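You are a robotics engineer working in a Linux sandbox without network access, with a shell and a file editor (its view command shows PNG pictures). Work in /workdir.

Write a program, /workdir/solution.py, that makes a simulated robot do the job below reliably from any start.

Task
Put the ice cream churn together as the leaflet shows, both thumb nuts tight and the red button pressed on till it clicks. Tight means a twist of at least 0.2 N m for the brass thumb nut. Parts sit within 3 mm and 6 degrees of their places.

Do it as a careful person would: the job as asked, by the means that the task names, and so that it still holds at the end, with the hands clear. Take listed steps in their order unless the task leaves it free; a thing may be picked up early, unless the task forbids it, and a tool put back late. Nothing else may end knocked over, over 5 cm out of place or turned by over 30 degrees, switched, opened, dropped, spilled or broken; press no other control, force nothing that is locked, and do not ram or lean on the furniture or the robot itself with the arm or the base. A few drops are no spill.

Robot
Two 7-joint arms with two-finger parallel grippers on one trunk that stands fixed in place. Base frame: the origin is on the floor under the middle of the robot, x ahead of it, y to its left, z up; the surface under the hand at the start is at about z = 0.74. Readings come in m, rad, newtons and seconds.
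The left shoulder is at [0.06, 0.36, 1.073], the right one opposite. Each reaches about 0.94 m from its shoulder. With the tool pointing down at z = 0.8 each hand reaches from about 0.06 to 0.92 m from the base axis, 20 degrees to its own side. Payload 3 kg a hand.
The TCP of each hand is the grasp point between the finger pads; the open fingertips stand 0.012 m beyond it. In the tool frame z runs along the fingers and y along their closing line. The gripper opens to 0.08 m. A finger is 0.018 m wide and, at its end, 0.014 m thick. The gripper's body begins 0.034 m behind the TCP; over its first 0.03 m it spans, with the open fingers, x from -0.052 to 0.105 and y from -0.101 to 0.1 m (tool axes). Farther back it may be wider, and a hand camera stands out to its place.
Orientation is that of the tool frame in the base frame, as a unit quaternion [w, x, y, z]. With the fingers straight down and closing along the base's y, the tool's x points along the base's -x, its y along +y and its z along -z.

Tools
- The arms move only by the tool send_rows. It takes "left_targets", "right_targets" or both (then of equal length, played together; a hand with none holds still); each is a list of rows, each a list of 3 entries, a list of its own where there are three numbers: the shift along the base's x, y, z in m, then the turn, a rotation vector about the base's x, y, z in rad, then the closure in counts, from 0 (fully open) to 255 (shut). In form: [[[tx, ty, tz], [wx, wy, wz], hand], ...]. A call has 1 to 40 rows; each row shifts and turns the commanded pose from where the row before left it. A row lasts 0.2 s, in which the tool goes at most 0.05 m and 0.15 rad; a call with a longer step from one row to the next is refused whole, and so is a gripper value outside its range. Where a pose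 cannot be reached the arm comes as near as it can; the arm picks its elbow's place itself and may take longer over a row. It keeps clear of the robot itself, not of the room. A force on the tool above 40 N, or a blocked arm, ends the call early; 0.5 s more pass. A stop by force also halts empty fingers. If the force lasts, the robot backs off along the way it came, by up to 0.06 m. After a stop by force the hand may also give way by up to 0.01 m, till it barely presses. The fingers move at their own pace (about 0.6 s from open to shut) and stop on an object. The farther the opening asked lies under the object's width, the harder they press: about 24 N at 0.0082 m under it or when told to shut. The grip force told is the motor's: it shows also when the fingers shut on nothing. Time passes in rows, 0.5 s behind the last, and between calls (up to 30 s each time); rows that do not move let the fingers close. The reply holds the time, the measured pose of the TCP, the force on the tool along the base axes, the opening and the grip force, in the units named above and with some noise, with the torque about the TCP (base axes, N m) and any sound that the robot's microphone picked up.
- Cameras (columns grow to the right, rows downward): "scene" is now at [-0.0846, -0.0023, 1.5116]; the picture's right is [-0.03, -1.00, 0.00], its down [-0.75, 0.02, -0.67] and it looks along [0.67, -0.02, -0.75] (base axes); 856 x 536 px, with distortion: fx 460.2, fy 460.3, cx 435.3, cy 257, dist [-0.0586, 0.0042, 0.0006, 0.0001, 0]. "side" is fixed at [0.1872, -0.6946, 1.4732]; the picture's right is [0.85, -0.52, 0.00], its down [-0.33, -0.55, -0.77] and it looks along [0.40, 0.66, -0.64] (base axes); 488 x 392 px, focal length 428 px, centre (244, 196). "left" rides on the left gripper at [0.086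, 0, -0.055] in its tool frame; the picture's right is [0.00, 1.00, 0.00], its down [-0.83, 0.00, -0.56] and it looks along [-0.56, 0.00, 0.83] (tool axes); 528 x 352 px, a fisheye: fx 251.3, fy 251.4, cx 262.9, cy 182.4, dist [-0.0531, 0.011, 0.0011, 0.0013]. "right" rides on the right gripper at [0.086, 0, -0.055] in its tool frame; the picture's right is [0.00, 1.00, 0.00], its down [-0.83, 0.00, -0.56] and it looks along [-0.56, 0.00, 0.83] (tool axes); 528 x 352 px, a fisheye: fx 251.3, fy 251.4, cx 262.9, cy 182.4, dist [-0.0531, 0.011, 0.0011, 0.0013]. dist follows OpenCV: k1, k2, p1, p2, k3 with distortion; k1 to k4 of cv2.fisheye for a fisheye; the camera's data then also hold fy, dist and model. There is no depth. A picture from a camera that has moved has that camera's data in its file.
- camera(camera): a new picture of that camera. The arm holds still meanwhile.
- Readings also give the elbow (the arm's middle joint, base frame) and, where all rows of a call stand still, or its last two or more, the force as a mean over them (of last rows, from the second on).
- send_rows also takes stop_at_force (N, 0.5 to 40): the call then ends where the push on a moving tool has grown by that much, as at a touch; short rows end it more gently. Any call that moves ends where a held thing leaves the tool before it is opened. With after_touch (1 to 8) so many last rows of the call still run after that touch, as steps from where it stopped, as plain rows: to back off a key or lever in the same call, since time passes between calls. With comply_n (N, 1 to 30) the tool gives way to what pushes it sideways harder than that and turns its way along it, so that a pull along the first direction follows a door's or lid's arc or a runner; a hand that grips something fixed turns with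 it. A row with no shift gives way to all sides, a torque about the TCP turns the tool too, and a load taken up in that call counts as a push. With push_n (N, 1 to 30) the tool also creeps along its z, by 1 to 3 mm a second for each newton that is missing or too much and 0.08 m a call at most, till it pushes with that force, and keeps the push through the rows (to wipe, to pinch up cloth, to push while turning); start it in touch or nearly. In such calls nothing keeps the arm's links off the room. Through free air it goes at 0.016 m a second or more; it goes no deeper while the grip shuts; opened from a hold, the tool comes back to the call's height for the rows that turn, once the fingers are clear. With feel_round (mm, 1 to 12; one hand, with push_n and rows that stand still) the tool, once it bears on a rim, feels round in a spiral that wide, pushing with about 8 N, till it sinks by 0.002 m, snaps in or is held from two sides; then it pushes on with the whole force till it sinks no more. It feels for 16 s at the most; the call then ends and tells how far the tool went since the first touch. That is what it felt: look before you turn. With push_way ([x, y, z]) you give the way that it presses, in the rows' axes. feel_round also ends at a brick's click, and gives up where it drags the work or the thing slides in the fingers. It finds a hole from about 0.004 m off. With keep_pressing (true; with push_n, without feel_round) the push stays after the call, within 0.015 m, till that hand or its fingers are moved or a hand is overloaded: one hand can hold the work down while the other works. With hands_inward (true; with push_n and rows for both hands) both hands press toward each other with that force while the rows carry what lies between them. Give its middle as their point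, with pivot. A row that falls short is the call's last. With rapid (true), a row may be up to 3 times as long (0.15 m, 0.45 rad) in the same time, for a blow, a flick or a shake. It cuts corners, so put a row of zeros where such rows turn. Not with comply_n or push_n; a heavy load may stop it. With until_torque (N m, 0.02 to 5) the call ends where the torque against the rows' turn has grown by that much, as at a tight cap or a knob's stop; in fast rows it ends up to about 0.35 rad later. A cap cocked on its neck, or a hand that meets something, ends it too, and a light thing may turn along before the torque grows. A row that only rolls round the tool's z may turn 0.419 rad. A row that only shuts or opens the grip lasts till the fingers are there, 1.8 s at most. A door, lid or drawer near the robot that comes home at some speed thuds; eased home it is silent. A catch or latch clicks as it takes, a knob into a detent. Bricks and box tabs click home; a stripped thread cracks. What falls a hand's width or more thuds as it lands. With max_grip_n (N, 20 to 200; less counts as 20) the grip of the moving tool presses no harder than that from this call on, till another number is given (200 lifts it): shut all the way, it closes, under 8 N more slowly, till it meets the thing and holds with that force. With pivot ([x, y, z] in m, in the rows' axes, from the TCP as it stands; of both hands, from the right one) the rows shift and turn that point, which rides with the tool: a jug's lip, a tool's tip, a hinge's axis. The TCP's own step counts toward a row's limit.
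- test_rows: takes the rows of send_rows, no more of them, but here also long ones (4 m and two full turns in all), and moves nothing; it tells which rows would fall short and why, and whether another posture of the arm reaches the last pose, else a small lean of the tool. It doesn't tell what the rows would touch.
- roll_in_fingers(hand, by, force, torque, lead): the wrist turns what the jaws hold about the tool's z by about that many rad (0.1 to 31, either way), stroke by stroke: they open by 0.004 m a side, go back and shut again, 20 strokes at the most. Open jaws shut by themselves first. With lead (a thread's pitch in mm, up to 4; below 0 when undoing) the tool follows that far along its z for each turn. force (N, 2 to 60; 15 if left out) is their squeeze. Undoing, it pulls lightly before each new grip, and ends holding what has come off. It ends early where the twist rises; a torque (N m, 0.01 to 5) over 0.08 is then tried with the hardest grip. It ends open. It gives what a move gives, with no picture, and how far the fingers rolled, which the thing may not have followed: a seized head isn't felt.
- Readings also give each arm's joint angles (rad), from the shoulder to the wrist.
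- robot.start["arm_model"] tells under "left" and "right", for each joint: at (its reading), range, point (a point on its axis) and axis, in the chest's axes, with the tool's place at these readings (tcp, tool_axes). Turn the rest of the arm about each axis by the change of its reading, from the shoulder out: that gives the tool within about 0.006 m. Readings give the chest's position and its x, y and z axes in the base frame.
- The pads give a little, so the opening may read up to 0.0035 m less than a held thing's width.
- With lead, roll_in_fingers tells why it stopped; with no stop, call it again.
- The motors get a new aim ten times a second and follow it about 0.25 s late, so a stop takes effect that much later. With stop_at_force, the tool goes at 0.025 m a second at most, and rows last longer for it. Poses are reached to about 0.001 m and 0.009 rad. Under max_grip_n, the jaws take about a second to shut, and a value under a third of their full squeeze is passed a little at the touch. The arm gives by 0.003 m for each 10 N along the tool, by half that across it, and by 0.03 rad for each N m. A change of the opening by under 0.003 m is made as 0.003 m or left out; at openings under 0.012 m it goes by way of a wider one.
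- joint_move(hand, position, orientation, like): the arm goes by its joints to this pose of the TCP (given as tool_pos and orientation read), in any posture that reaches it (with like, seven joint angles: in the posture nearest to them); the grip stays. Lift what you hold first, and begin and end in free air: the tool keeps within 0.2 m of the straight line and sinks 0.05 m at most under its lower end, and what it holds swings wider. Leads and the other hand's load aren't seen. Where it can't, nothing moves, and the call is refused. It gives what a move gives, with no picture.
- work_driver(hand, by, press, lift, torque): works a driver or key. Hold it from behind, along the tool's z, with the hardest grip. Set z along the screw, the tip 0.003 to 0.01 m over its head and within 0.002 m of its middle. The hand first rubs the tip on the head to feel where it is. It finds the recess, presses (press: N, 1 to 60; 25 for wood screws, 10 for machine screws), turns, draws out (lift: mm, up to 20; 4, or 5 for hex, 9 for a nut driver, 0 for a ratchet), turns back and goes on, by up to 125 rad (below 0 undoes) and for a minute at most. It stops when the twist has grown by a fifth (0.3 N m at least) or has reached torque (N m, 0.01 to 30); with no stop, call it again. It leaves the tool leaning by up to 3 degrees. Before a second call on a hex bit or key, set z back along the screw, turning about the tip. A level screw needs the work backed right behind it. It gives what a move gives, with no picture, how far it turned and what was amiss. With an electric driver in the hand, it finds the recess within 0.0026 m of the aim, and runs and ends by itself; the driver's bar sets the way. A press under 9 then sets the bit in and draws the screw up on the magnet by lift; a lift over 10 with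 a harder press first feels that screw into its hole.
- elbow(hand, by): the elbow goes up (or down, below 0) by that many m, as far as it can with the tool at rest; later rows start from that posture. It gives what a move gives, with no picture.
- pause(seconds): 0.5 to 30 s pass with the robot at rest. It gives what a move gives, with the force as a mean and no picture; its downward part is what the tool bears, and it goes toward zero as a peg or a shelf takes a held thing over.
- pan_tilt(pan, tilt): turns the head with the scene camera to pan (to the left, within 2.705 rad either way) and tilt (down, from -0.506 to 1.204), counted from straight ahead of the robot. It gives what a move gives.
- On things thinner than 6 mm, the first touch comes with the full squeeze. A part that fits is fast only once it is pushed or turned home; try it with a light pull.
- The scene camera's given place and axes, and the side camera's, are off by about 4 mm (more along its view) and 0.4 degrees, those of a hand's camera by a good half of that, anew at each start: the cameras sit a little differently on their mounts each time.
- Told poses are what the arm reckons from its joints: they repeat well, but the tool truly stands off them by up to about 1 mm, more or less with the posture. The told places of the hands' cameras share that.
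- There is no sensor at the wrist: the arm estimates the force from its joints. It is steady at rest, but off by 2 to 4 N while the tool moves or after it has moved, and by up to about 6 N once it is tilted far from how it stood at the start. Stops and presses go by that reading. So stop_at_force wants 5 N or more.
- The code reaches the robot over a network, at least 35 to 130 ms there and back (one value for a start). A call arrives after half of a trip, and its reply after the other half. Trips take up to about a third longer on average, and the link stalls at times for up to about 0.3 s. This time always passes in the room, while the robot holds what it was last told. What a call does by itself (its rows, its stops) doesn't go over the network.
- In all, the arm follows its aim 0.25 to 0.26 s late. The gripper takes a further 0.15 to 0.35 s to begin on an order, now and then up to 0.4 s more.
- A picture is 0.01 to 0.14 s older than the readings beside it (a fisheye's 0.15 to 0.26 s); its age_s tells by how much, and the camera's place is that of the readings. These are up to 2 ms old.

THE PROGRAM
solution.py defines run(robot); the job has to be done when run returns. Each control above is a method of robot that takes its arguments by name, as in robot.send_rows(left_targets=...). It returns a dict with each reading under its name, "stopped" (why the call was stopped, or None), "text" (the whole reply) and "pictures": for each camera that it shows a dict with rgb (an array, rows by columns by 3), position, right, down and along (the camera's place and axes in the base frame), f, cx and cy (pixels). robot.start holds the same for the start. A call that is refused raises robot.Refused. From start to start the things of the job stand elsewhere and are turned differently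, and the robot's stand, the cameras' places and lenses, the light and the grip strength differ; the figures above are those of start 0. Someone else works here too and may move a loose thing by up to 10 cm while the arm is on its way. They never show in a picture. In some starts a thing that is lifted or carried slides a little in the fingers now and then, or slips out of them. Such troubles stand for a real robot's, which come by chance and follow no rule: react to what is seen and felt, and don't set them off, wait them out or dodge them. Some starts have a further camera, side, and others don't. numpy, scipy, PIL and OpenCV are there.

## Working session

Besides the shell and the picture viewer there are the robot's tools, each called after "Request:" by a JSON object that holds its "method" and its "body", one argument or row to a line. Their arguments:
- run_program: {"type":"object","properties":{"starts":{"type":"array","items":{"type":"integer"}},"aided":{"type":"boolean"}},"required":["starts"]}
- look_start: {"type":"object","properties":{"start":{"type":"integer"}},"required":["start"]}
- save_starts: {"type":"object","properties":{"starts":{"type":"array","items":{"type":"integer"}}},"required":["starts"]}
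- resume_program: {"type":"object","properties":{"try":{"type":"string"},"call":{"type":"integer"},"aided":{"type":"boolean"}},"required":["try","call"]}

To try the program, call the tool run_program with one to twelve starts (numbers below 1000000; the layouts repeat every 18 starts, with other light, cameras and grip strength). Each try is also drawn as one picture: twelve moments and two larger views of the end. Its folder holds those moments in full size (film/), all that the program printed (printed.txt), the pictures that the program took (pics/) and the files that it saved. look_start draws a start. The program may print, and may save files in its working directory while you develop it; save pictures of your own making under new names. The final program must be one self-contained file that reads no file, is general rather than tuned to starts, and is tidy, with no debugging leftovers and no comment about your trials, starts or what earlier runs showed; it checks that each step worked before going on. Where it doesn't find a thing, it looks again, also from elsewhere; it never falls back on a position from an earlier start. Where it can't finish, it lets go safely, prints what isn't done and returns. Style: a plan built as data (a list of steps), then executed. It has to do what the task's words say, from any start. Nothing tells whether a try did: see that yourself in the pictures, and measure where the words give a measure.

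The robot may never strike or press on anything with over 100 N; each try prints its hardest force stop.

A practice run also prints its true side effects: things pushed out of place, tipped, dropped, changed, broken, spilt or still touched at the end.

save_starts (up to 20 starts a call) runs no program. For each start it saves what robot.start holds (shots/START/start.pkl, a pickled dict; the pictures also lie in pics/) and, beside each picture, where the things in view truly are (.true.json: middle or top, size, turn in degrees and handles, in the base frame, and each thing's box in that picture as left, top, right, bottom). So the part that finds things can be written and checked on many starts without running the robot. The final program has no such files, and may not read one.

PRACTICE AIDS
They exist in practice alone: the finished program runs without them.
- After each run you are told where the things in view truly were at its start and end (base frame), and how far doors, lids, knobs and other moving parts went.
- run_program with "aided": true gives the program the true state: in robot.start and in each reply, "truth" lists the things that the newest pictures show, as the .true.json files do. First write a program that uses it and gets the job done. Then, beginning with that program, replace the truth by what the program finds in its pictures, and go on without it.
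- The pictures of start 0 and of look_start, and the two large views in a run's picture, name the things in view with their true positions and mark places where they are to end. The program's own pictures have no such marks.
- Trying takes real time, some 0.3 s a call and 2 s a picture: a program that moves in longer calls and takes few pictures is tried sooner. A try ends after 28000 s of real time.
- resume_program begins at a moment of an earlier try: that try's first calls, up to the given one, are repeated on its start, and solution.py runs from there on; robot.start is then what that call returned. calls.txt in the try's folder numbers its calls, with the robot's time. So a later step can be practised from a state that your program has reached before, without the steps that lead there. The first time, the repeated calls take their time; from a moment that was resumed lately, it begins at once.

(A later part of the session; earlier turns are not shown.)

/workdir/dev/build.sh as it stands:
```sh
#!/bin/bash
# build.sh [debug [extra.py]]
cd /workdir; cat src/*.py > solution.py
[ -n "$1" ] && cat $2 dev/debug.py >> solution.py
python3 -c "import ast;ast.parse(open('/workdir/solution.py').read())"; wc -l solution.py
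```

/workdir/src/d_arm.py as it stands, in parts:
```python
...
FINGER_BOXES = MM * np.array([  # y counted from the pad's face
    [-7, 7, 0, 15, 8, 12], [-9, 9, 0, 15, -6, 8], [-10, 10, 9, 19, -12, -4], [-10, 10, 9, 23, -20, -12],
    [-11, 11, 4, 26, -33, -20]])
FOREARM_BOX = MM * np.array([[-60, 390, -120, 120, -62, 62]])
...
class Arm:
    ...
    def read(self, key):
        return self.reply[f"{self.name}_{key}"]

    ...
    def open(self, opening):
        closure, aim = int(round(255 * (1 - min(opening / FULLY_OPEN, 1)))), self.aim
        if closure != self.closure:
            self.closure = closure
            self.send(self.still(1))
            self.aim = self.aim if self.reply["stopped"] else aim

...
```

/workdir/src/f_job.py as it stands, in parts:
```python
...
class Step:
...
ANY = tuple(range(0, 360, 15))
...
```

```bash
cd /workdir && cat src/e_bench.py src/f_job.py
```

```text
# ---------------------------------------------------------------- the workbench: finding, taking and carrying things

@dataclass(eq=False)
class Thing:
    name: str
    kind: Kind
    frame: np.ndarray = None  # where it was last seen; None if that is unknown
    seat: np.ndarray = None   # its pose in the pail's frame, once it is put in
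    fell: np.ndarray = None   # where it was when it left the fingers

    def fell_at(self, frame):
        self.frame, self.seat, self.fell = None, None, frame[:3, 3]

    @property
    def gape(self):
        """The opening with which the fingers come to it."""
        return min(self.kind.width * MM + 0.026, FULLY_OPEN)


@dataclass
class Transfer:
    cost: float
    arm: Arm
    grasp: np.ndarray  # the tool in the thing's frame
    goal: np.ndarray   # the thing in the base frame


def untwisted(frame, like, period):
    """The frame turned about its own z, as far as the thing's symmetry allows, to lie most like another."""
    relative = frame[:3, :3].T @ like[:3, :3]
    twist = np.arctan2(relative[1, 0] - relative[0, 1], relative[0, 0] + relative[1, 1])
    return frame @ pose(rotation=rot(z=twist - wrap(twist, period) if period else twist))


class Bench:
    def __init__(self, robot):
        self.robot = robot
        self.arms = [Arm(robot, "left"), Arm(robot, "right")]
        names = ("leaflet", "pail", "lid", "bridge", "can", "paddle", "crank", "nut", "nut", "button", "carton")
        self.things = [Thing(name, KINDS[name]) for name in names]
        self.pail = self.named("pail")[0]
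        self.table = []  # points at which parts were seen to stand

    def named(self, name):
        return [thing for thing in self.things if thing.name == name]

    def place(self, thing, frame):
        thing.frame = frame
        for other in self.things:
            if other.seat is not None and thing is self.pail:
                other.frame = frame @ other.seat

    def bodies(self, *but):
        return [(t.kind.shape, t.frame) for t in self.things if t.frame is not None and t not in but]

    def cloud(self, *but):
        return np.vstack([np.zeros((1, 3)), *(apply(frame, shape.cloud) for shape, frame in self.bodies(*but))])

    # -- finding

    def spot(self, view, thing, near=None, within=0.0):
        """Searches one picture for a thing, all over the table or near a point."""
        def allowed(point, margin):
            if near is not None:
                return np.linalg.norm((point - near)[:2]) < within + margin
            if not thing.kind.holds:
                return 0.75 - margin < point[0] < 1.3 + margin and abs(point[1]) < 0.7 + margin
            return 0.25 - margin < point[0] < 1.03 + margin and abs(point[1]) < 0.68 + margin

        kind, obstacles = thing.kind, cKDTree(self.cloud(thing))
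        distance = 1.35 * (view.eye[2] - TABLE_Z) if near is None else np.linalg.norm(view.eye - near)
        for quality, frame in detect(view, kind, kind.rests(thing.fell is not None), self.bodies(thing),
                                     allowed, distance):
            crowded = np.mean(obstacles.query(apply(frame, kind.shape.cloud))[0] < 5 * MM) > 0.15
            if quality > kind.sure and not crowded:
                self.place(thing, frame)
                self.table += [frame[:2, 3]] if kind.holds else []
                return True
        return False

    def survey(self):
        """Looks over the whole table from the head, with the arms out of the way."""
        for arm in self.arms:
            self.park(arm)
        view = View(self.robot.camera(camera="scene")["pictures"]["scene"])
        for thing in self.things:
            if thing.frame is None:
                self.spot(view, thing)

    def lookouts(self):
        """Poses from which a hand's camera sees the table from other sides."""
        middle = self.pail.frame[:3, 3] if self.pail.frame is not None else np.array([0.62, 0, 0])
        for ahead, aside, yaw in ((0.05, 0.17, 1.3), (0.0, 0.36, 0.6), (-0.2, 0.1, 0.0), (-0.2, 0.45, 0.0),
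                                  (0.1, 0.3, 2.6)):
            for arm in self.arms:
                tool = pose((middle[0] + ahead, middle[1] + aside * arm.side, 1.05), rot(z=-yaw * arm.side) @ DOWN)
                beyond = max(0.04 - arm.forearm(tool)[1], 0)
                yield arm, shifted(tool, beyond * unit(arm.shoulder - tool[:3, 3]))

    def find(self, things):
        """Makes sure that the places of these things are known."""
        def missing():
            return [thing for thing in things if thing.frame is None]

        if missing():
            self.survey()
        for arm, tool in self.lookouts():
            if missing():
                self.travel(arm, tool, FULLY_OPEN)
                view = arm.look()
                for thing in missing():
                    self.spot(view, thing)
        if missing():
            raise Mishap(f"the {missing()[0].name} is nowhere to be seen")

    def refine(self, view, thing):
        """Measures a loose thing in a close picture, and searches around if it isn't where it was."""
        kind, before = thing.kind, thing.frame
        frame, quality = fit([view], kind.shape, before, self.bodies(thing), reaches=(10, 6, 4, 2.5, 1.5))
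        if quality < kind.sure:
            if not any(self.spot(view, thing, apply(before, kind.shape.centre), within) for within in (0.04, 0.14)):
                thing.frame = None
                raise Mishap(f"the {thing.name} is not where it was")
            frame = thing.frame
        self.place(thing, untwisted(frame, before, kind.period))
        return np.linalg.norm(thing.frame[:3, 3] - before[:3, 3])

    # -- moving among the things

    def park(self, arm):
        if np.linalg.norm(arm.tool[:3, 3] - arm.home[:3, 3]) > 0.02:
            arm.follow(self.route(arm, arm.home), 0.048)

    def travel(self, arm, goal, opening=None):
        self.park(self.arms[arm is self.arms[0]])
        route = self.route(arm, goal)
        arm.follow(route, 0.025 if arm.thing else 0.048)
        if opening is not None:
            arm.open(opening)

    def headroom(self, arm, path, margin):
        """For each pose, the least height from which the hand and its load are clear of everything."""
        points = self.cloud(arm.thing)
        obstacles, opening = cKDTree(points), arm.read("opening") if arm.thing else FULLY_OPEN
        load = apply(arm.hold, arm.thing.kind.shape.cloud[::2]) if arm.thing else np.zeros((1, 3))

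        def clear(tool):
            carried = apply(tool, load)
            return min(hand_over_table(tool, opening), carried[:, 2].min() - TABLE_Z) >= margin and \
                obstacles.query(carried, distance_upper_bound=margin)[0].min() >= margin and \
                arm.clearance(tool, opening, points) >= margin

        lifts = np.arange(0, 0.4, 0.008)
        return np.array([tool[2, 3] + next((lift for lift in lifts if clear(shifted(tool, lift * UP))), lifts[-1])
                         for tool in path])

    def route(self, arm, goal):
        """Straight up, across and down. A load goes no higher than it has to."""
        path = [arm.aim, *arm.between(arm.aim, goal, 0.02 if arm.thing else 0.04, 0.13)]
        low = min(arm.aim[2, 3], goal[2, 3]) if arm.thing else max(arm.aim[2, 3], goal[2, 3])
        path = [shifted(tool, (low - tool[2, 3]) * UP) for tool in path]
        heights = np.pad(self.headroom(arm, path, 0.012 if arm.thing else 0.02), 1, "edge")
        heights = np.max([heights[:-2], heights[1:-1], heights[2:]], axis=0)
        heights = np.minimum(np.maximum.accumulate(heights), np.maximum.accumulate(heights[::-1])[::-1])
        heights = heights if arm.thing else np.full(len(path), heights.max())
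        return [*(shifted(tool, (height - low) * UP) for tool, height in zip(path, heights)), goal]

    # -- choosing a grasp

    def awkwardness(self, arm, tool, opening, points, margin):
        """The cost of bringing the hand straight down to a pose; infinite if it would touch something."""
        cost = arm.strain(tool)
        if cost == np.inf or hand_over_table(tool, opening) < MM:
            return np.inf
        room = FAR
        for lift in (0, 0.03, 0.06, 0.09):
            room = min(room, arm.clearance(shifted(tool, lift * UP), opening, points))
            if room < margin:
                return np.inf
        return cost + 2 * (1 - room / FAR) ** 2

    def transfers(self, thing, start, goals, grasps, opening, margin, liking=lambda tool: 0):
        """All ways for one hand to bring a thing from start to one of the goals, the easiest first."""
        points, found = self.cloud(thing), []
        for arm in self.arms:
            costs = {}
            for grasp in grasps:
                taking = self.awkwardness(arm, start @ grasp, thing.gape, points, 5 * MM)
                for goal in goals if taking < np.inf else ():
                    tool = goal @ grasp
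                    key = tuple(np.round(tool, 3).ravel())
                    if key not in costs:
                        costs[key] = self.awkwardness(arm, tool, opening, points, margin) + liking(tool)
                    if costs[key] < np.inf:
                        turn = arm.lean_and_yaw(tool)[1] - arm.lean_and_yaw(start @ grasp)[1]
                        found.append(Transfer(taking + costs[key] + 0.1 * abs(turn), arm, grasp, goal))
        return sorted(found, key=lambda transfer: transfer.cost)

    @staticmethod
    def first_reachable(thing, transfers):
        for transfer in transfers[:6]:
            ends = [thing.frame @ transfer.grasp, transfer.goal @ transfer.grasp]
            over = [shifted(tool, 0.06 * UP) for tool in ends]
            if transfer.arm.can_follow([over[0], ends[0], *over, ends[1]]):
                return transfer
        return None

    # -- taking and letting go

    def take(self, thing, arm, grasp):
        kind, planned = thing.kind, thing.frame
        hover = planned @ grasp
        hover[2, 3] = max(hover[2, 3] + 0.04, self.headroom(arm, [hover], 0.02)[0])
        self.travel(arm, hover, FULLY_OPEN)
        self.refine(arm.look(), thing)
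        tool = thing.frame @ grasp
        if np.linalg.norm((tool - hover)[:2, 3]) > 0.02 or \
                self.awkwardness(arm, tool, thing.gape, self.cloud(thing), 2 * MM) == np.inf:
            raise Mishap(f"the {thing.name} is not where it was")
        arm.open(thing.gape)
        arm.follow([shifted(tool, (hover - tool)[2, 3] * UP), shifted(tool, 4 * MM * UP)], 0.012)
        if self.refine(arm.look(), thing) > 5 * MM:
            raise Mishap(f"the {thing.name} is not where it was")
        arm.settle(thing.frame @ grasp)
        arm.open(0)
        arm.thing, arm.hold = thing, inv(arm.tool) @ thing.frame
        if not arm.grips():
            arm.send(arm.still(3))
        view = arm.look()
        thing.frame, _ = fit([view], kind.shape, thing.frame, self.bodies(thing), slack_of((3, 3, 1), (0.3, 0.3, 5)))
        arm.hold = inv(arm.tool) @ thing.frame

    def check_hold(self, arm, view):
        """Measures how the thing sits in the fingers, since it may have slid."""
        thing, tool = arm.thing, arm.tool
        slack = slack_of((4, 0.4, 4), (1, 8, 5))
        frame, quality = fit([view], thing.kind.shape, tool @ arm.hold, self.bodies(thing), slack, tool,
                             (10, 6, 4, 2.5, 1.5))
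        thing.frame = untwisted(frame, tool @ arm.hold, thing.kind.period)
        arm.hold = inv(tool) @ thing.frame

    def lower(self, arm, depth):
        """Goes down gently till the load bears; gives how much of the way is left."""
        goal = shifted(arm.aim, -depth * UP)
        arm.follow([shifted(goal, -2 * MM * UP)], 1.5 * MM, stop_at_force=5)
        return arm.tool[2, 3] - goal[2, 3]

    def let_go(self, arm, opening):
        thing, arm.thing = arm.thing, None
        self.place(thing, arm.tool @ arm.hold)
        arm.open(opening)

    def free_spots(self, thing, towards):
        """Places on the table with room for a thing, the handiest first."""
        grid = np.mgrid[0.3:0.85:0.025, -0.5:0.55:0.025].reshape(2, -1).T
        grid = grid[Delaunay(self.table).find_simplex(grid) >= 0]
        points = self.cloud(thing)
        room = cKDTree(points[:, :2]).query(grid)[0]
        elbow_room = cKDTree(points[points[:, 2] > TABLE_Z + 0.04, :2]).query(grid)[0]
        way = np.linalg.norm(grid - thing.frame[:2, 3], axis=1) + np.linalg.norm(grid - towards[:2], axis=1)
        order = np.argsort(way + 4 * np.maximum(0.08 - room, 0) + 3 * np.maximum(0.14 - elbow_room, 0))
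        return grid[order][room[order] > 0.04]

    def set_down(self, thing, transfer):
        """Moves a thing to another place on the table."""
        arm = transfer.arm
        self.take(thing, arm, transfer.grasp)
        self.travel(arm, shifted(transfer.goal, 0.015 * UP) @ inv(arm.hold))
        self.check_hold(arm, arm.look())
        arm.follow([shifted(transfer.goal, 5 * MM * UP) @ inv(arm.hold)], 0.01)
        self.lower(arm, 4 * MM)
        self.let_go(arm, thing.gape)
        arm.rise(0.03)


# ---------------------------------------------------------------- the job

@dataclass
class Step:
    part: str
    seat: tuple          # where the part ends, in the pail's frame (mm)
    turns: tuple         # its possible turns there (degrees)
    entry: float         # how high over the seat it begins to engage (mm)
    gap: float           # by how much the fingers open to let it go (mm)
    put: object          # how it is put on
    stop: float = 0      # how high over the seat the hand lets it go (mm)
    spins: tuple = None  # grasps that suit, if not all

    def seats(self, pail):
        return [pail @ pose(np.add(self.seat, (0, 0, self.stop)) * MM, rot(z=np.radians(turn))) for turn in self.turns]


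class Job(Bench):
    def direct(self, step, thing, start):
        kind = replace(thing.kind, spins=step.spins or thing.kind.spins)
        return self.transfers(thing, start, step.seats(self.pail.frame), kind.grasps(),
                              (kind.width + step.gap) * MM, 0.3 * MM)

    def bring_in_reach(self, step, thing):
        """Sets a part down where a hand that reaches its seat can take it."""
        obstacles = cKDTree(self.cloud(thing))
        seat = step.seats(self.pail.frame)[0][:3, 3]
        arms = [arm for arm in self.arms if arm.forearm(pose(seat + 0.05 * UP, DOWN))[1] > 0.01]
        grasps = thing.kind.grasps((0, -15, 15, -30, 30))
        spots = [spot for spot in self.free_spots(thing, seat)
                 if any(arm.forearm(pose((*spot, TABLE_Z), DOWN))[1] > 0.04 for arm in arms)]
        for spot in spots[:60]:
            goals = [pose((*spot, TABLE_Z), rot(z=yaw_of(thing.frame) + turn)) for turn in np.arange(8) * np.pi / 4]
            goals = [goal for goal in goals if obstacles.query(apply(goal, thing.kind.shape.cloud))[0].min() > 0.02]
            transfers = self.transfers(thing, thing.frame, goals, grasps, thing.gape, 8 * MM) if goals else []
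            transfer = self.first_reachable(thing, [t for t in transfers[:3] if self.direct(step, thing, t.goal)])
            if transfer:
                return self.set_down(thing, transfer)
        raise Mishap(f"no hand can bring the {thing.name} to the pail")

    def check_pail(self, view):
        frame, quality = fit([view], PAIL, self.pail.frame, self.bodies(self.pail), slack_of((20, 20, 1.5), (0.15, 0.15, 20)), reaches=(10, 6, 4, 2.5, 1.5))
        self.place(self.pail, frame)

    def inspect_pail(self):
        tools = [(arm, self.pail.frame @ pose(rotation=rot(z=yaw)) @ pose((-0.03, 0, 0.24), DOWN))
                 for arm in self.arms for yaw in np.radians(range(0, 360, 30))]
        arm, tool = min(tools, key=lambda choice: choice[0].strain(choice[1]))
        self.travel(arm, tool, FULLY_OPEN)
        view = arm.look()
        self.refine(view, self.pail)

    def line_up(self, step, arm, seat):
        """Holds the part exactly over the place where it begins to engage."""
        def tool_at(height):
            return shifted(self.pail.frame @ seat, (step.entry - step.stop + height) * MM * UP) @ inv(arm.hold)

        self.travel(arm, tool_at(13))
        for height in (4, 3):
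            view = arm.look()
            self.check_hold(arm, view)
            self.check_pail(view)
            arm.settle(tool_at(height))
        return arm.tool[2, 3] - (self.pail.frame @ seat @ inv(arm.hold))[2, 3]

    def set_in(self, step, arm, depth):
        left = self.lower(arm, depth + 3 * MM) - 3 * MM
        if left > 2.5 * MM:
            goal = arm.tool[2, 3] - left
            arm.send(arm.still(5), push_n=8, feel_round=3)
            self.lower(arm, arm.tool[2, 3] - goal)

    def drop_in(self, step, arm, depth):
        left = self.lower(arm, depth - 2 * MM) + 2 * MM
        if left > 2.5 * MM:
            goal = arm.tool[2, 3] - left
            arm.send(arm.still(5), push_n=8, feel_round=3)

    def screw_on(self, step, arm, depth):
        self.lower(arm, 8 * MM)
        for _ in range(6):
            arm.reply = self.robot.roll_in_fingers(hand=arm.name, by=31, force=15, torque=0.26, lead=1.0)
            arm.aim = arm.tool
            arm.look()
            if arm.reply["stopped"]:
                break
        arm.closure = 160

    def press_on(self, step, arm, depth):
        self.lower(arm, depth)
        arm.send(arm.still(15), push_n=25)

    def do(self, step):
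        loose = [thing for thing in self.named(step.part) if thing.seat is None]
        self.find(loose)
        seat = step.seats(self.pail.frame)[0][:3, 3]
        thing = min(loose, key=lambda t: np.linalg.norm(t.frame[:3, 3] - seat))
        transfer = self.first_reachable(thing, self.direct(step, thing, thing.frame))
        if transfer is None:
            self.bring_in_reach(step, thing)
            transfer = self.first_reachable(thing, self.direct(step, thing, thing.frame))
        arm, seat = transfer.arm, inv(self.pail.frame) @ transfer.goal
        self.take(thing, arm, transfer.grasp)
        step.put(self, step, arm, self.line_up(step, arm, seat))
        arm.look()
        self.let_go(arm, (thing.kind.width + step.gap) * MM)
        thing.seat = shifted(seat, -step.stop * MM * UP)
        self.place(self.pail, self.pail.frame)
        arm.rise(0.05)
        arm.open(FULLY_OPEN)
        view = arm.look()
        self.check_pail(view)
        frame, quality = fit([view], thing.kind.shape, thing.frame, self.bodies(thing), slack_of((2, 2, 4), (1, 1, 5)), reaches=(10, 6, 4, 2.5, 1.5))
        print("SEATED", thing.name, (inv(self.pail.frame) @ frame)[:3, 3] * 1000, quality)

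    def recover(self):
        for arm in self.arms:
            if arm.thing:
                raise SystemExit
            if arm.tool[2, 3] < 1.0:
                arm.rise(0.04)


ANY = tuple(range(0, 360, 15))
PLAN = [
    Step("can", (0, 0, 12), ANY, 12, 8.5, Job.set_in),
    Step("paddle", (0, 0, 14), (0, 90, 180, 270), 86, 20, Job.set_in),
    Step("lid", (0, 0, 94), ANY, 83, 12, Job.drop_in, stop=26),
    Step("bridge", (0, 0, 125), (0, 180), 52, 12, Job.set_in, spins=(60, 75, 90, 105, 120, 240, 255, 270, 285, 300)),
    Step("nut", (94, 0, 133), tuple(range(0, 360, 15)), 17, 10, Job.screw_on),
    Step("nut", (-94, 0, 133), tuple(range(0, 360, 15)), 17, 10, Job.screw_on),
    Step("crank", (0, 0, 151), (90, 270), 26, 12, Job.set_in),
    Step("button", (0, 0, 167), ANY, 10, 12, Job.press_on),
]


def run(robot):
    job = Job(robot)
    robot.pan_tilt(pan=0.05, tilt=0.8)
    job.find([thing for thing in job.things if thing.kind.holds])
    job.inspect_pail()
    for step in PLAN:
        for _ in range(4):
            try:
                job.do(step)
                break
            except Mishap as mishap:
                print(f"{step.part}: {mishap}")
                job.recover()
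        else:
            return
```

```bash
cd /workdir && cat dev/debug.py dev/fake.py dev/tr.py dev/t_det.py dev/base.py dev/tile.py dev/crop.py; ls runs; ls view | head -50
```

```text
# ======== development logging
import time as _time, traceback as _tb, pickle as _pk, re as _re, sys as _sys
np.set_printoptions(precision=2, suppress=True, linewidth=200)
cv2.setNumThreads(1)
_log = open('log.txt', 'w'); _print = print
def L(*a): _print(*a, file=_log, flush=True)
def print(*a): L('PRINT', *a)
_SN = {id(k.shape): n for n, k in KINDS.items()}
_TN = {'wooden churn pail':'pail','churn can':'can','churn paddle':'paddle','blue can lid':'lid','red churn bridge':'bridge','churn crank':'crank','brass thumb nut':'nut','red crank button':'button'}
def _ps(T): return f"({T[0,3]*1e3:.1f},{T[1,3]*1e3:.1f},{T[2,3]*1e3-740:.1f}) yaw {np.degrees(yaw_of(T)):.1f} tilt {np.degrees(tilt_of(T)):.1f}"
class _Robot:
    def __init__(s, r): s.r = r; s.start = r.start; s.Refused = r.Refused; s.n = 0; s.seen = set(); s.job = None
    def __getattr__(s, name):
        def call(**k):
            r = getattr(s.r, name)(**k); s.n += 1
            h = k.get('hand') or ('left' if 'left_targets' in k else 'right' if 'right_targets' in k else None)
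            o = {a: (len(b) if 'targets' in a else b) for a, b in k.items()}
            who = [f.name for f in _tb.extract_stack()[:-1] if f.filename.endswith('solution.py') and f.name not in ('run','send','follow','call','w','<lambda>','<genexpr>')][-3:]
            t = f"#{s.n} {name.replace('send_rows','')} {'>'.join(who)} {str(o).replace('_targets','').replace(chr(39),'')}"
            if h and h + '_tool_pos' in r:
                p = np.array(r[h + '_tool_pos']) * 1e3
                t += f" t={r['clock']} ({p[0]:.1f},{p[1]:.1f},{p[2]-740:.1f}) F{r[h+'_force']} Tz{r[h+'_torque'][2]} o={r[h+'_opening']*1e3:.1f} g={r[h+'_grip_force']} q7={r[h+'_joint angles'][6]}"
            ex = [l for l in r['text'].split('\n') if not _re.match(r'(left|right)(_| joints)|chest|head|clock|taken|stops so far', l)]
            L(t.replace(', ', ','), ' | '.join(ex).replace("the force on the tool changed by as much as was asked; the commanded pose now lies on the row's line, as far along as the tool got", 'touch'))
            if name == 'camera':
                _pk.dump(r['pictures'][k['camera']], open(f'v{s.n:03d}.pk', 'wb'))
            for x in r.get('truth', []):
                key = (x['name'], *x['centre'], x['yaw'], x['tilt'])
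                if x['name'] in _TN and key not in s.seen:
                    s.seen.add(key); L(f"      TRUE {_TN[x['name']]} ({x['centre'][0]*1e3:.0f},{x['centre'][1]*1e3:.0f}) z {x['foot_top_z'][0]*1e3-740:.0f}..{x['foot_top_z'][1]*1e3-740:.0f} yaw {x['yaw']} tilt {x['tilt']}")
            return r
        return call
_fit = fit
def fit(views, shape, frame, others=(), slack=STANDING, axes=None, reaches=(6, 4, 2.5, 1.5)):
    F, q = _fit(views, shape, frame, others, slack, axes, reaches)
    who = _sys._getframe(1).f_code.co_name
    if who != 'detect':
        A = np.eye(3) if axes is None else axes[:3, :3].T; piv = frame[:3, 3] if axes is None else axes[:3, 3]
        L(f"    fit {who} {_SN.get(id(shape))} q={q:.2f} {_ps(F)} d={A@(apply(F@inv(frame),piv)-piv)*1e3} r={A@np.degrees(rotvec(F@inv(frame)))}")
        v = views[-1]; _pk.dump((_R.n, who, _SN.get(id(shape)), frame, F, q, v.frame, [(_SN.get(id(a)), b) for a, b in others], [b for a, b in v.screens], slack, axes), _fits); _fits.flush()
    return F, q
_fits = open('fits.pk', 'wb')
_detect = detect
def detect(view, kind, *a):
    t = _time.process_time(); r = _detect(view, kind, *a)
    L(f"    detect {_SN.get(id(kind.shape))} {_time.process_time()-t:.1f}s", '; '.join(f'{q:.2f} {_ps(F)}' for q, F in r[:3])); return r
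_cal = Arm.calibrate
def _c(view, fingers):
    C = _cal(view, fingers); L('    calib', C[:3, 3] * 1e3, np.degrees(rotvec(C))); return C
Arm.calibrate = staticmethod(_c)
_run = run
def run(robot):
    global _R
    _R = _Robot(robot)
    try: _run(_R)
    except BaseException: L(_tb.format_exc())
    L('END cpu', _time.process_time())
# smoke test: perfect kinematic robot that only has the start pictures
import sys,os,pickle,numpy as np
from scipy.spatial.transform import Rotation as Ro
os.makedirs('/tmp/fk',exist_ok=True); os.chdir('/tmp/fk')
class Fake:
    class Refused(Exception): pass
    def __init__(s,n): s.start=pickle.load(open(f'/workdir/shots/{n}/start.pkl','rb')); s.st=dict(s.start,text='')
    def send_rows(s,**k):
        for h in ('left','right'):
            for d,w,g in k.get(h+'_targets',[]):
                assert np.linalg.norm(d)<=.05 and np.linalg.norm(w)<=.15,(d,w)
                s.st[h+'_tool_pos']=list(np.add(s.st[h+'_tool_pos'],d)); s.st[h+'_orientation']=list(np.roll((Ro.from_rotvec(w)*Ro.from_quat(np.roll(s.st[h+'_orientation'],-1))).as_quat(),1)); s.st[h+'_opening']=.08*(1-g/255)
        return dict(s.st)
    def camera(s,camera): return dict(text='',pictures={camera:s.start['pictures'][camera]})
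    def __getattr__(s,n): return lambda **k:dict(s.st)
sys.path.insert(0,'/workdir'); import solution; solution.run(Fake(int(sys.argv[1])))
import json,pickle
NAMES={'wooden churn pail':'pail','churn can':'can','churn paddle':'paddle','blue can lid':'lid','red churn bridge':'bridge','churn crank':'crank','brass thumb nut':'nut','red crank button':'button','churn leaflet':'leaflet','rock salt carton':'carton'}
SH=dict(pail=PAIL,can=CAN,paddle=PADDLE,lid=LID,bridge=BRIDGE,crank=CRANK,nut=NUT,button=BUTTON,leaflet=LEAFLET,carton=CARTON)
def true_of(s):
    out={}
    for s2 in (s%18,s%18+18):
      for c in ('scene','left','right','side'):
        for t in json.load(open(f'/workdir/shots/{s2}/pics/000_{c}.true.json'))['things']:
            if t['name'] not in NAMES: continue
            n=NAMES[t['name']]; T=pose([*t['centre'][:2],.74],rot(z=np.radians(t['yaw'])))
            if n=='crank': T=T@pose([-.029,0,0])
            out[(n,*t['centre'])]=(n,T,t['size'])
    return [v[:2] for v in out.values()]
import sys,time
for f in ('a_geometry','b_parts','c_vision'): exec(open(f'/workdir/src/{f}.py').read())
exec(open('/workdir/dev/tr.py').read())
from types import SimpleNamespace as NS
K=dict(leaflet=(WHITE,np.pi),carton=(BLUE,np.pi),pail=(WOOD,np.pi),can=(STEEL,0),paddle=(WHITE,np.pi/2),lid=(BLUE,0),bridge=(RED,np.pi),crank=(BLACK,2*np.pi),nut=(BRASS,np.pi/4),button=(RED,0))
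for s in map(int,sys.argv[1:]):
    st=pickle.load(open(f'shots/{s}/start.pkl','rb')); v=View(st['pictures']['scene']); B=true_of(s); others=[]; out=f'{s}: '
    for n,(c,per) in K.items():
        t=time.time(); far=1.3 if n in('leaflet','carton') else 1.02
        r=detect(v,NS(shape=SH[n],colour=c),[(pose([0,0,TABLE_Z]),per)],others,lambda p,m:.25-m<p[0]<far+m and abs(p[1])<.68+m,1.05)
        Ts=[T for m,T in B if m==n]
        e=[min([np.linalg.norm(T[:3,3]-F[:3,3]) for T in Ts] or [np.linalg.norm(r[0][1][:3,3]-F[:3,3])]) for q,F in r]
        good=[q for (q,F),d in zip(r,e) if d<.02]; bad=[q for (q,F),d in zip(r,e) if d>=.02]
        out+=f'{n[:3]} {max(good or [0]):.2f}/{max(bad or [0]):.2f}'+(f' {time.time()-t:.1f}s' if s==0 else '')+' '
        if n in('leaflet','carton') and r: out+=f'({r[0][1][0,3]:.2f},{r[0][1][1,3]:.2f},{np.degrees(yaw_of(r[0][1]))-180:.0f}) '
        if r and r[0][0]>.4: others.append((SH[n],r[0][1]))
    print(out,flush=True)
import numpy as np, cv2, pickle, time
from scipy.spatial.transform import Rotation as Rot
def R_of(q): return Rot.from_quat([q[1],q[2],q[3],q[0]]).as_matrix()
def q_of(R):
    q=Rot.from_matrix(R).as_quat(); return [float(q[3]),float(q[0]),float(q[1]),float(q[2])]
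DOWN=np.diag([-1.,1,-1])
def Rz(a): return Rot.from_rotvec([0,0,a]).as_matrix()
def Ry(a): return Rot.from_rotvec([0,a,0]).as_matrix()
def ori(yaw,pitch=0): return Rz(yaw)@Ry(pitch)@DOWN
CAM=np.array([.086,0,-.055]); ALONG=np.array([-.5615,0,.8275])
class Bot:
    def __init__(s,robot):
        s.r=robot; s.last=robot.start; s.g={'left':0,'right':0}; s.n=0
        s.p={h:np.array(s.last[h+'_tool_pos']) for h in s.g}; s.R={h:R_of(s.last[h+'_orientation']) for h in s.g}
    def sync(s,h):
        s.p[h]=np.array(s.last[h+'_tool_pos']); s.R[h]=R_of(s.last[h+'_orientation'])
    def rows(s,h,rows,show=False,**k):
        s.last=s.r.send_rows(**{h+'_targets':rows},**k)
        if show or s.last['stopped']: s.show(h)
        s.sync(h); return s.last
    def show(s,h,tag=''):
        o='left' if h=='right' else 'right'
        print(tag,' | '.join(l for l in s.last['text'].split('\n') if not l.startswith((o,'chest','head',h+'_elbow'))))
    def go(s,h,p=None,R=None,g=None,step=.04,rs=.14,**k):
        if p is None: p=s.p[h]
        if R is None: R=s.R[h]
        if g is not None: s.g[h]=g
        d=np.array(p)-s.p[h]; w=Rot.from_matrix(R@s.R[h].T).as_rotvec()
        n=int(max(1,np.ceil(np.linalg.norm(d)/step),np.ceil(np.linalg.norm(w)/rs)))
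        row=[(d/n).tolist(),(w/n).tolist(),s.g[h]]
        while n>0:
            r=s.rows(h,[row]*min(n,40),**k); n-=40
            if r['stopped']: break
        return r
    def view(s,h,pt,dist,yaw,pitch):
        R=ori(yaw,pitch); p=np.array(pt)-R@(CAM+ALONG*dist)
        s.go(h,p,R); return s.pic(h)
    def pic(s,c,name=None):
        r=s.r.camera(camera=c); s.n+=1
        pickle.dump(r,open(f'{name or "p%03d"%s.n}.pkl','wb')); return r
def truth(r):
    T={}
    for t in r['truth']: T.setdefault(t['name'],[]).append(t)
    return T
import sys,cv2,numpy as np,pickle,os
def load(f):
    if f.endswith('.pkl'):
        r=pickle.load(open(f,'rb')); return list(r['pictures'].values())[0]['rgb'][...,::-1].copy()
    return cv2.imread(f)
out,cols,sc,rot=sys.argv[1],int(sys.argv[2]),float(sys.argv[3]),int(sys.argv[4])
ims=[]
for f in sys.argv[5:]:
    im=load(f)
    if rot: im=im[::-1,::-1]
    im=cv2.resize(im,None,fx=sc,fy=sc,interpolation=cv2.INTER_CUBIC if sc>1 else cv2.INTER_AREA)
    cv2.putText(im,os.path.basename(f),(5,18),0,.6,(0,255,255),1); ims.append(im)
H=max(i.shape[0] for i in ims);W=max(i.shape[1] for i in ims)
ims=[np.pad(i,((0,H-i.shape[0]),(0,W-i.shape[1]),(0,0))) for i in ims]
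while len(ims)%cols: ims.append(ims[0]*0)
cv2.imwrite(out,np.vstack([np.hstack(ims[i:i+cols]) for i in range(0,len(ims),cols)]))
import sys,cv2,numpy as np,pickle,os
# usage: out cols size file:cx:cy:half ...  (pictures turned by 180 deg after the crop)
def load(f):
    if f.endswith('.pkl'):
        r=pickle.load(open(f,'rb')); return list(r['pictures'].values())[0]['rgb'][...,::-1].copy()
    return cv2.imread(f)
out,cols,S=sys.argv[1],int(sys.argv[2]),int(sys.argv[3])
ims=[]
for a in sys.argv[4:]:
    f,x,y,h=a.split(':'); x,y,h=int(x),int(y),int(h)
    im=np.pad(load(f),((h,h),(h,h),(0,0)))[y:y+2*h,x:x+2*h]
    if 'scene' not in f and 'side' not in f and 'film' not in f: im=im[::-1,::-1]
    im=cv2.resize(im,(S,S),interpolation=cv2.INTER_CUBIC)
    im=(255*(im/255.)**.75).astype(np.uint8)
    cv2.putText(im,os.path.basename(f),(5,18),0,.5,(0,255,255),1); ims.append(im)
while len(ims)%cols: ims.append(ims[0]*0)
cv2.imwrite(out,np.vstack([np.hstack(ims[i:i+cols]) for i in range(0,len(ims),cols)]))
002_start0
003_start0
004_start0
004_start1
004_start2
004_start9
005_start0
005_start20
a.png
b.png
m0.png
m1.png
m2.png
```

View /workdir/start0/pics/000_scene.png

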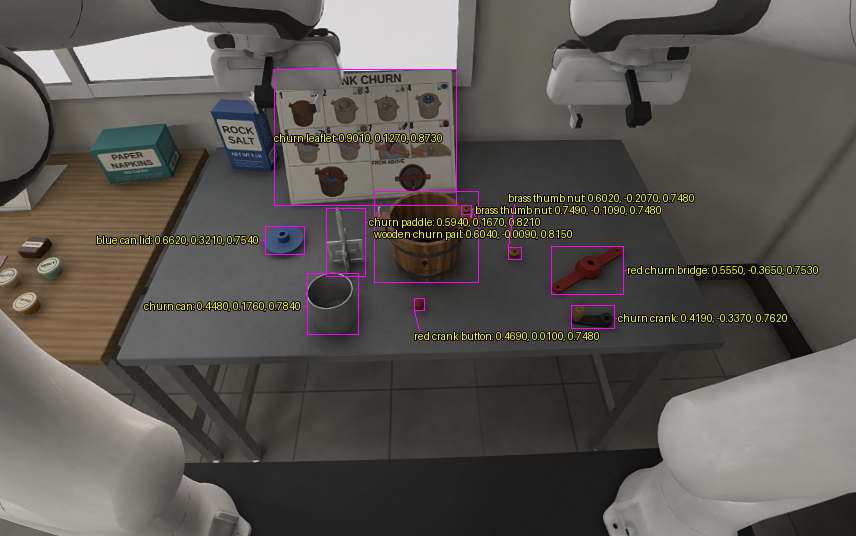

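```bash
cd /workdir && python3 - <<'E'
import re
p='src/d_arm.py'; s=open(p).read()
s=s.replace("""    [-7, 7, 0, 15, 8, 12], [-9, 9, 0, 15, -6, 8], [-10, 10, 9, 19, -12, -4], [-10, 10, 9, 23, -20, -12],
    [-11, 11, 4, 26, -33, -20]])""","""    [-7, 7, 0, 15, 8, 12], [-9, 9, 0, 15, -6, 8], [-10, 10, 9, 19, -12, -4], [-10, 10, 9, 24, -22, -12],
    [-11, 11, 4, 26, -33, -22]])""")
open(p,'w').write(s)
p='src/f_job.py'; s=open(p).read()
s=s.replace('Step("can", (0, 0, 12), ANY, 12, 8.5,','Step("can", (0, 0, 12), ANY, 12, 6,')
s=s.replace("for spot in spots[:60]:","for spot in spots[:12]:")
open(p,'w').write(s)
E
dev/build.sh debug; timeout 100 python3 dev/fake.py 0; cut -c1-220 /tmp/fk/log.txt | head -50
```

```text
1186 solution.py
#1 pan_tilt  {pan: 0.05,tilt: 0.8} 
#2  find>survey>park {left: 17} t=0.0 (360.0,690.0,432.9) F[0.0,0.0,0.0] Tz0.0 o=80.0 g=0.0 q7=0.243 
#3  find>survey>park {right: 14} t=0.0 (360.0,-690.0,432.9) F[0.0,0.0,0.0] Tz0.0 o=80.0 g=0.1 q7=0.117 
#4 camera find>survey {camera: scene} 
    detect leaflet 1.6s 0.43 (1268.3,480.5,0.1) yaw 81.8 tilt 0.0; 0.40 (902.5,135.9,-0.3) yaw 94.7 tilt 0.0; 0.40 (902.5,135.4,-0.4) yaw 94.6 tilt 0.0
    detect pail 1.9s 0.86 (601.7,-3.1,-0.1) yaw 86.8 tilt 0.0; 0.85 (601.7,-3.1,-0.1) yaw 86.8 tilt 0.0; 0.72 (601.5,-2.8,-0.1) yaw 118.1 tilt 0.0
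    detect lid 0.5s 0.76 (660.1,325.6,-0.0) yaw 1.2 tilt 0.0; 0.47 (974.3,491.0,-0.0) yaw -4.0 tilt 0.0; 0.14 (859.5,24.2,-0.0) yaw 3.3 tilt 0.0
    detect bridge 1.6s 0.97 (554.3,-357.6,-0.0) yaw 122.4 tilt 0.0; 0.97 (554.3,-357.6,-0.0) yaw 122.4 tilt 0.0; 0.97 (554.3,-357.6,-0.0) yaw 122.4 tilt 0.0
    detect can 0.6s 0.79 (446.1,179.6,-0.0) yaw 12.4 tilt 0.0; 0.73 (1007.3,499.2,-0.0) yaw -9.2 tilt 0.0; 0.52 (874.9,-39.9,-0.0) yaw 8.3 tilt 0.0
    detect paddle 1.3s 0.76 (594.5,172.0,-0.0) yaw 3.0 tilt 0.0; 0.32 (269.1,442.7,-0.0) yaw 24.1 tilt 0.0; 0.29 (882.9,-72.8,-0.0) yaw 75.4 tilt 0.0
    detect crank 5.9s 0.96 (417.4,-358.5,-0.0) yaw 84.6 tilt 0.0; 0.96 (417.4,-358.6,-0.0) yaw 84.7 tilt 0.0; 0.39 (833.8,221.3,0.0) yaw -9.5 tilt 0.0
    detect nut 0.4s 1.00 (601.5,-200.2,-0.0) yaw 23.6 tilt 0.0; 0.97 (601.7,-199.9,-0.0) yaw -1.7 tilt 0.0; 0.95 (746.1,-100.9,-0.0) yaw 8.8 tilt 0.0
    detect nut 0.4s 0.96 (601.4,-199.9,-0.0) yaw -4.1 tilt 0.0; 0.95 (746.1,-100.9,-0.0) yaw 8.8 tilt 0.0; 0.95 (746.0,-100.9,-0.0) yaw 8.5 tilt 0.0
    detect button 0.4s 0.98 (468.0,14.5,-0.0) yaw -2.7 tilt 0.0; 0.96 (601.4,-435.3,0.0) yaw 2.1 tilt 0.0; 0.81 (1004.8,82.9,0.0) yaw -0.7 tilt 0.0
    detect carton 0.7s 0.63 (995.6,476.1,0.0) yaw 164.2 tilt 0.0; 0.54 (953.6,460.6,-0.0) yaw 58.8 tilt 0.0; 0.19 (975.7,501.1,-0.0) yaw 80.0 tilt 0.0
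#5  inspect_pail>travel {right: 25} t=0.0 (585.4,-28.2,239.9) F[0.0,0.0,0.0] Tz0.0 o=80.0 g=0.1 q7=0.117 
#6 camera inspect_pail>look {camera: right} 
    calib [-0.22 -0.51 -1.38] [0.01 0.01 0.06]
    fit refine pail q=0.80 (604.4,-10.2,-0.3) yaw 86.2 tilt 0.1 d=[ 2.71 -7.08 -0.2 ] r=[-0.05  0.02 -0.58]
#7 test_rows do>first_reachable>can_follow {left: 6} t=0.0 (360.0,690.0,432.9) F[0.0,0.0,0.0] Tz0.0 o=80.0 g=0.0 q7=0.243 
#8  take>travel>park {right: 25} t=0.0 (360.0,-690.0,432.9) F[0.0,0.0,0.0] Tz0.0 o=80.0 g=0.1 q7=0.117 
#9  do>take>travel {left: 23} t=0.0 (404.4,181.5,132.0) F[0.0,0.0,0.0] Tz0.0 o=80.0 g=0.0 q7=0.243 
#10 camera do>take>look {camera: left} 
    calib [-2.5  -0.02 -2.52] [-0.01 -0.07  0.  ]
    fit refine can q=0.00 (432.7,180.2,-0.0) yaw 9.5 tilt 0.0 d=[-13.41   0.54   0.  ] r=[-0.   -0.   -2.85]
    detect can 0.1s 0.05 (477.3,172.0,-0.0) yaw -0.6 tilt 0.0
    detect can 0.4s 0.16 (546.3,207.1,-0.0) yaw 3.4 tilt 0.0; 0.12 (552.2,133.8,0.0) yaw -3.1 tilt 0.0; 0.11 (492.4,81.4,-0.0) yaw -2.4 tilt 0.0
PRINT can: the can is not where it was
#11  recover>rise {left: 3} t=0.0 (404.4,181.5,172.0) F[0.0,0.0,0.0] Tz0.0 o=80.0 g=0.0 q7=0.243 
#12  find>survey>park {left: 22} t=0.0 (360.0,690.0,432.9) F[0.0,0.0,0.0] Tz0.0 o=80.0 g=0.0 q7=0.243 
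#13 camera do>find>survey {camera: scene} 
    detect leaflet 1.5s 0.46 (1268.3,480.2,0.0) yaw 81.7 tilt 0.0; 0.39 (1001.1,295.1,0.0) yaw 15.7 tilt 0.0; 0.38 (902.0,135.1,-0.4) yaw 94.3 tilt 0.0
    detect can 0.5s 0.79 (445.8,179.6,-0.0) yaw 9.3 tilt 0.0; 0.53 (872.0,-39.5,-0.0) yaw -1.0 tilt 0.0; 0.46 (581.0,291.7,-0.0) yaw -3.0 tilt 0.0
#14 test_rows do>first_reachable>can_follow {left: 6} t=0.0 (360.0,690.0,432.9) F[0.0,0.0,0.0] Tz0.0 o=80.0 g=0.0 q7=0.243 
#15  do>take>travel {left: 24} t=0.0 (404.3,183.8,132.0) F[0.0,0.0,0.0] Tz0.0 o=80.0 g=0.0 q7=0.243 
#16 camera do>take>look {camera: left} 
    fit refine can q=0.00 (432.7,180.4,-0.0) yaw 8.0 tilt 0.0 d=[-13.14   0.81   0.  ] r=[-0.   -0.   -1.31]
    detect can 0.1s 0.05 (477.3,172.0,-0.0) yaw -0.6 tilt 0.0
    detect can 0.4s 0.16 (546.3,207.1,-0.0) yaw 3.4 tilt 0.0; 0.12 (552.2,133.8,0.0) yaw -3.1 tilt 0.0; 0.11 (492.4,81.4,-0.0) yaw -2.4 tilt 0.0
PRINT can: the can is not where it was
#17  recover>rise {left: 3} t=0.0 (404.3,183.8,172.0) F[0.0,0.0,0.0] Tz0.0 o=80.0 g=0.0 q7=0.243 
#18  find>survey>park {left: 23} t=0.0 (360.0,690.0,432.9) F[0.0,0.0,0.0] Tz0.0 o=80.0 g=0.0 q7=0.243 
#19 camera do>find>survey {camera: scene} 
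    detect can 0.6s 0.79 (445.8,179.6,-0.0) yaw 9.3 tilt 0.0; 0.53 (872.0,-39.5,-0.0) yaw -1.0 tilt 0.0; 0.46 (581.0,291.7,-0.0) yaw -3.0 tilt 0.0
#20 test_rows do>first_reachable>can_follow {left: 6} t=0.0 (360.0,690.0,432.9) F[0.0,0.0,0.0] Tz0.0 o=80.0 g=0.0 q7=0.243 
#21  do>take>travel {left: 24} t=0.0 (404.3,183.8,132.0) F[0.0,0.0,0.0] Tz0.0 o=80.0 g=0.0 q7=0.243 
#22 camera do>take>look {camera: left} 
    fit refine can q=0.00 (432.7,180.4,-0.0) yaw 8.0 tilt 0.0 d=[-13.14   0.81   0.  ] r=[-0.   -0.   -1.31]
    detect can 0.1s 0.05 (477.3,172.0,-0.0) yaw -0.6 tilt 0.0
    detect can 0.4s 0.16 (546.3,207.1,-0.0) yaw 3.4 tilt 0.0; 0.12 (552.2,133.8,0.0) yaw -3.1 tilt 0.0; 0.11 (492.4,81.4,-0.0) yaw -2.4 tilt 0.0
```

Request:
{"method": "run_program", "body": {
  "starts": [1,2],
  "aided": true
}}

```text
start 1: the program ran to its end; ended at 266 s after 163 calls; force stops 0; side effects: churn paddle is still touched; churn nut is still touched; picture: runs/007_start1/film.png
truly, at the start (base frame, m): wooden churn pail middle [0.545, 0.104, 0.815], turned -73.0 degrees; churn can middle [0.546, 0.323, 0.784], turned -118.0 degrees; churn paddle middle [0.667, 0.309, 0.821], turned 4.0 degrees; blue can lid middle [0.573, 0.503, 0.754], turned 24.0 degrees; red churn bridge middle [0.695, -0.324, 0.753], turned -87.0 degrees; churn crank middle [0.702, 0.057, 0.762], turned -70.0 degrees; brass thumb nut middle [0.572, -0.164, 0.748], turned -10.0 degrees; brass thumb nut middle [0.773, -0.074, 0.748], turned -137.0 degrees; red crank button middle [0.862, -0.163, 0.748], turned 38.0 degrees; churn leaflet middle [0.935, 0.2, 0.873], turned -92.0 degrees
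truly, at the end (base frame, m): wooden churn pail middle [0.528, 0.153, 0.815], turned -78.0 degrees; churn can middle [0.527, 0.164, 0.808], turned -136.0 degrees; churn paddle middle [0.525, 0.181, 0.846], turned 22.0 degrees; blue can lid middle [0.525, 0.185, 0.855], turned 18.0 degrees; red churn bridge middle [0.551, 0.109, 0.881], turned -53.0 degrees; churn crank middle [0.702, 0.057, 0.762], turned -70.0 degrees; brass thumb nut middle [0.508, 0.195, 0.925], turned -32.0 degrees; brass thumb nut middle [0.773, -0.074, 0.748], turned -137.0 degrees; red crank button middle [0.862, -0.163, 0.748], turned 38.0 degrees; churn leaflet middle [0.935, 0.2, 0.873], turned -92.0 degrees

start 2: the program ran to its end; ended at 518 s after 261 calls; force stops 0; side effects: churn nut on the floor; picture: runs/007_start2/film.png
truly, at the start (base frame, m): wooden churn pail middle [0.566, 0.086, 0.815], turned -94.0 degrees; churn can middle [0.464, 0.297, 0.784], turned -48.0 degrees; churn paddle middle [0.667, 0.284, 0.821], turned -123.0 degrees; blue can lid middle [0.497, 0.525, 0.754], turned -145.0 degrees; red churn bridge middle [0.653, -0.288, 0.753], turned -18.0 degrees; churn crank middle [0.466, -0.355, 0.762], turned 54.0 degrees; brass thumb nut middle [0.674, -0.132, 0.748], turned -59.0 degrees; brass thumb nut middle [0.39, 0.148, 0.748], turned -142.0 degrees; red crank button middle [0.458, -0.126, 0.748], turned 89.0 degrees; churn leaflet middle [0.854, 0.147, 0.873], turned -93.0 degrees
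truly, at the end (base frame, m): wooden churn pail middle [0.569, 0.088, 0.815], turned -97.0 degrees; churn can middle [0.569, 0.088, 0.796], turned -44.0 degrees; churn paddle middle [0.569, 0.089, 0.837], turned -89.0 degrees; blue can lid middle [0.568, 0.089, 0.847], turned -144.0 degrees; red churn bridge middle [0.569, 0.089, 0.879], turned -97.0 degrees; churn crank middle [0.491, -0.25, 0.762], turned 54.0 degrees; brass thumb nut middle [0.541, 0.391, 0.748], turned -168.0 degrees; red crank button middle [0.458, -0.126, 0.748], turned 89.0 degrees
```

```bash
cd /workdir; ls runs; cut -c1-260 runs/006_start1/log.txt | head -170
```

```text
002_start0
003_start0
004_start0
004_start1
004_start2
004_start9
005_start0
005_start20
007_start1
007_start2cut: runs/006_start1/log.txt: No such file or directory
```

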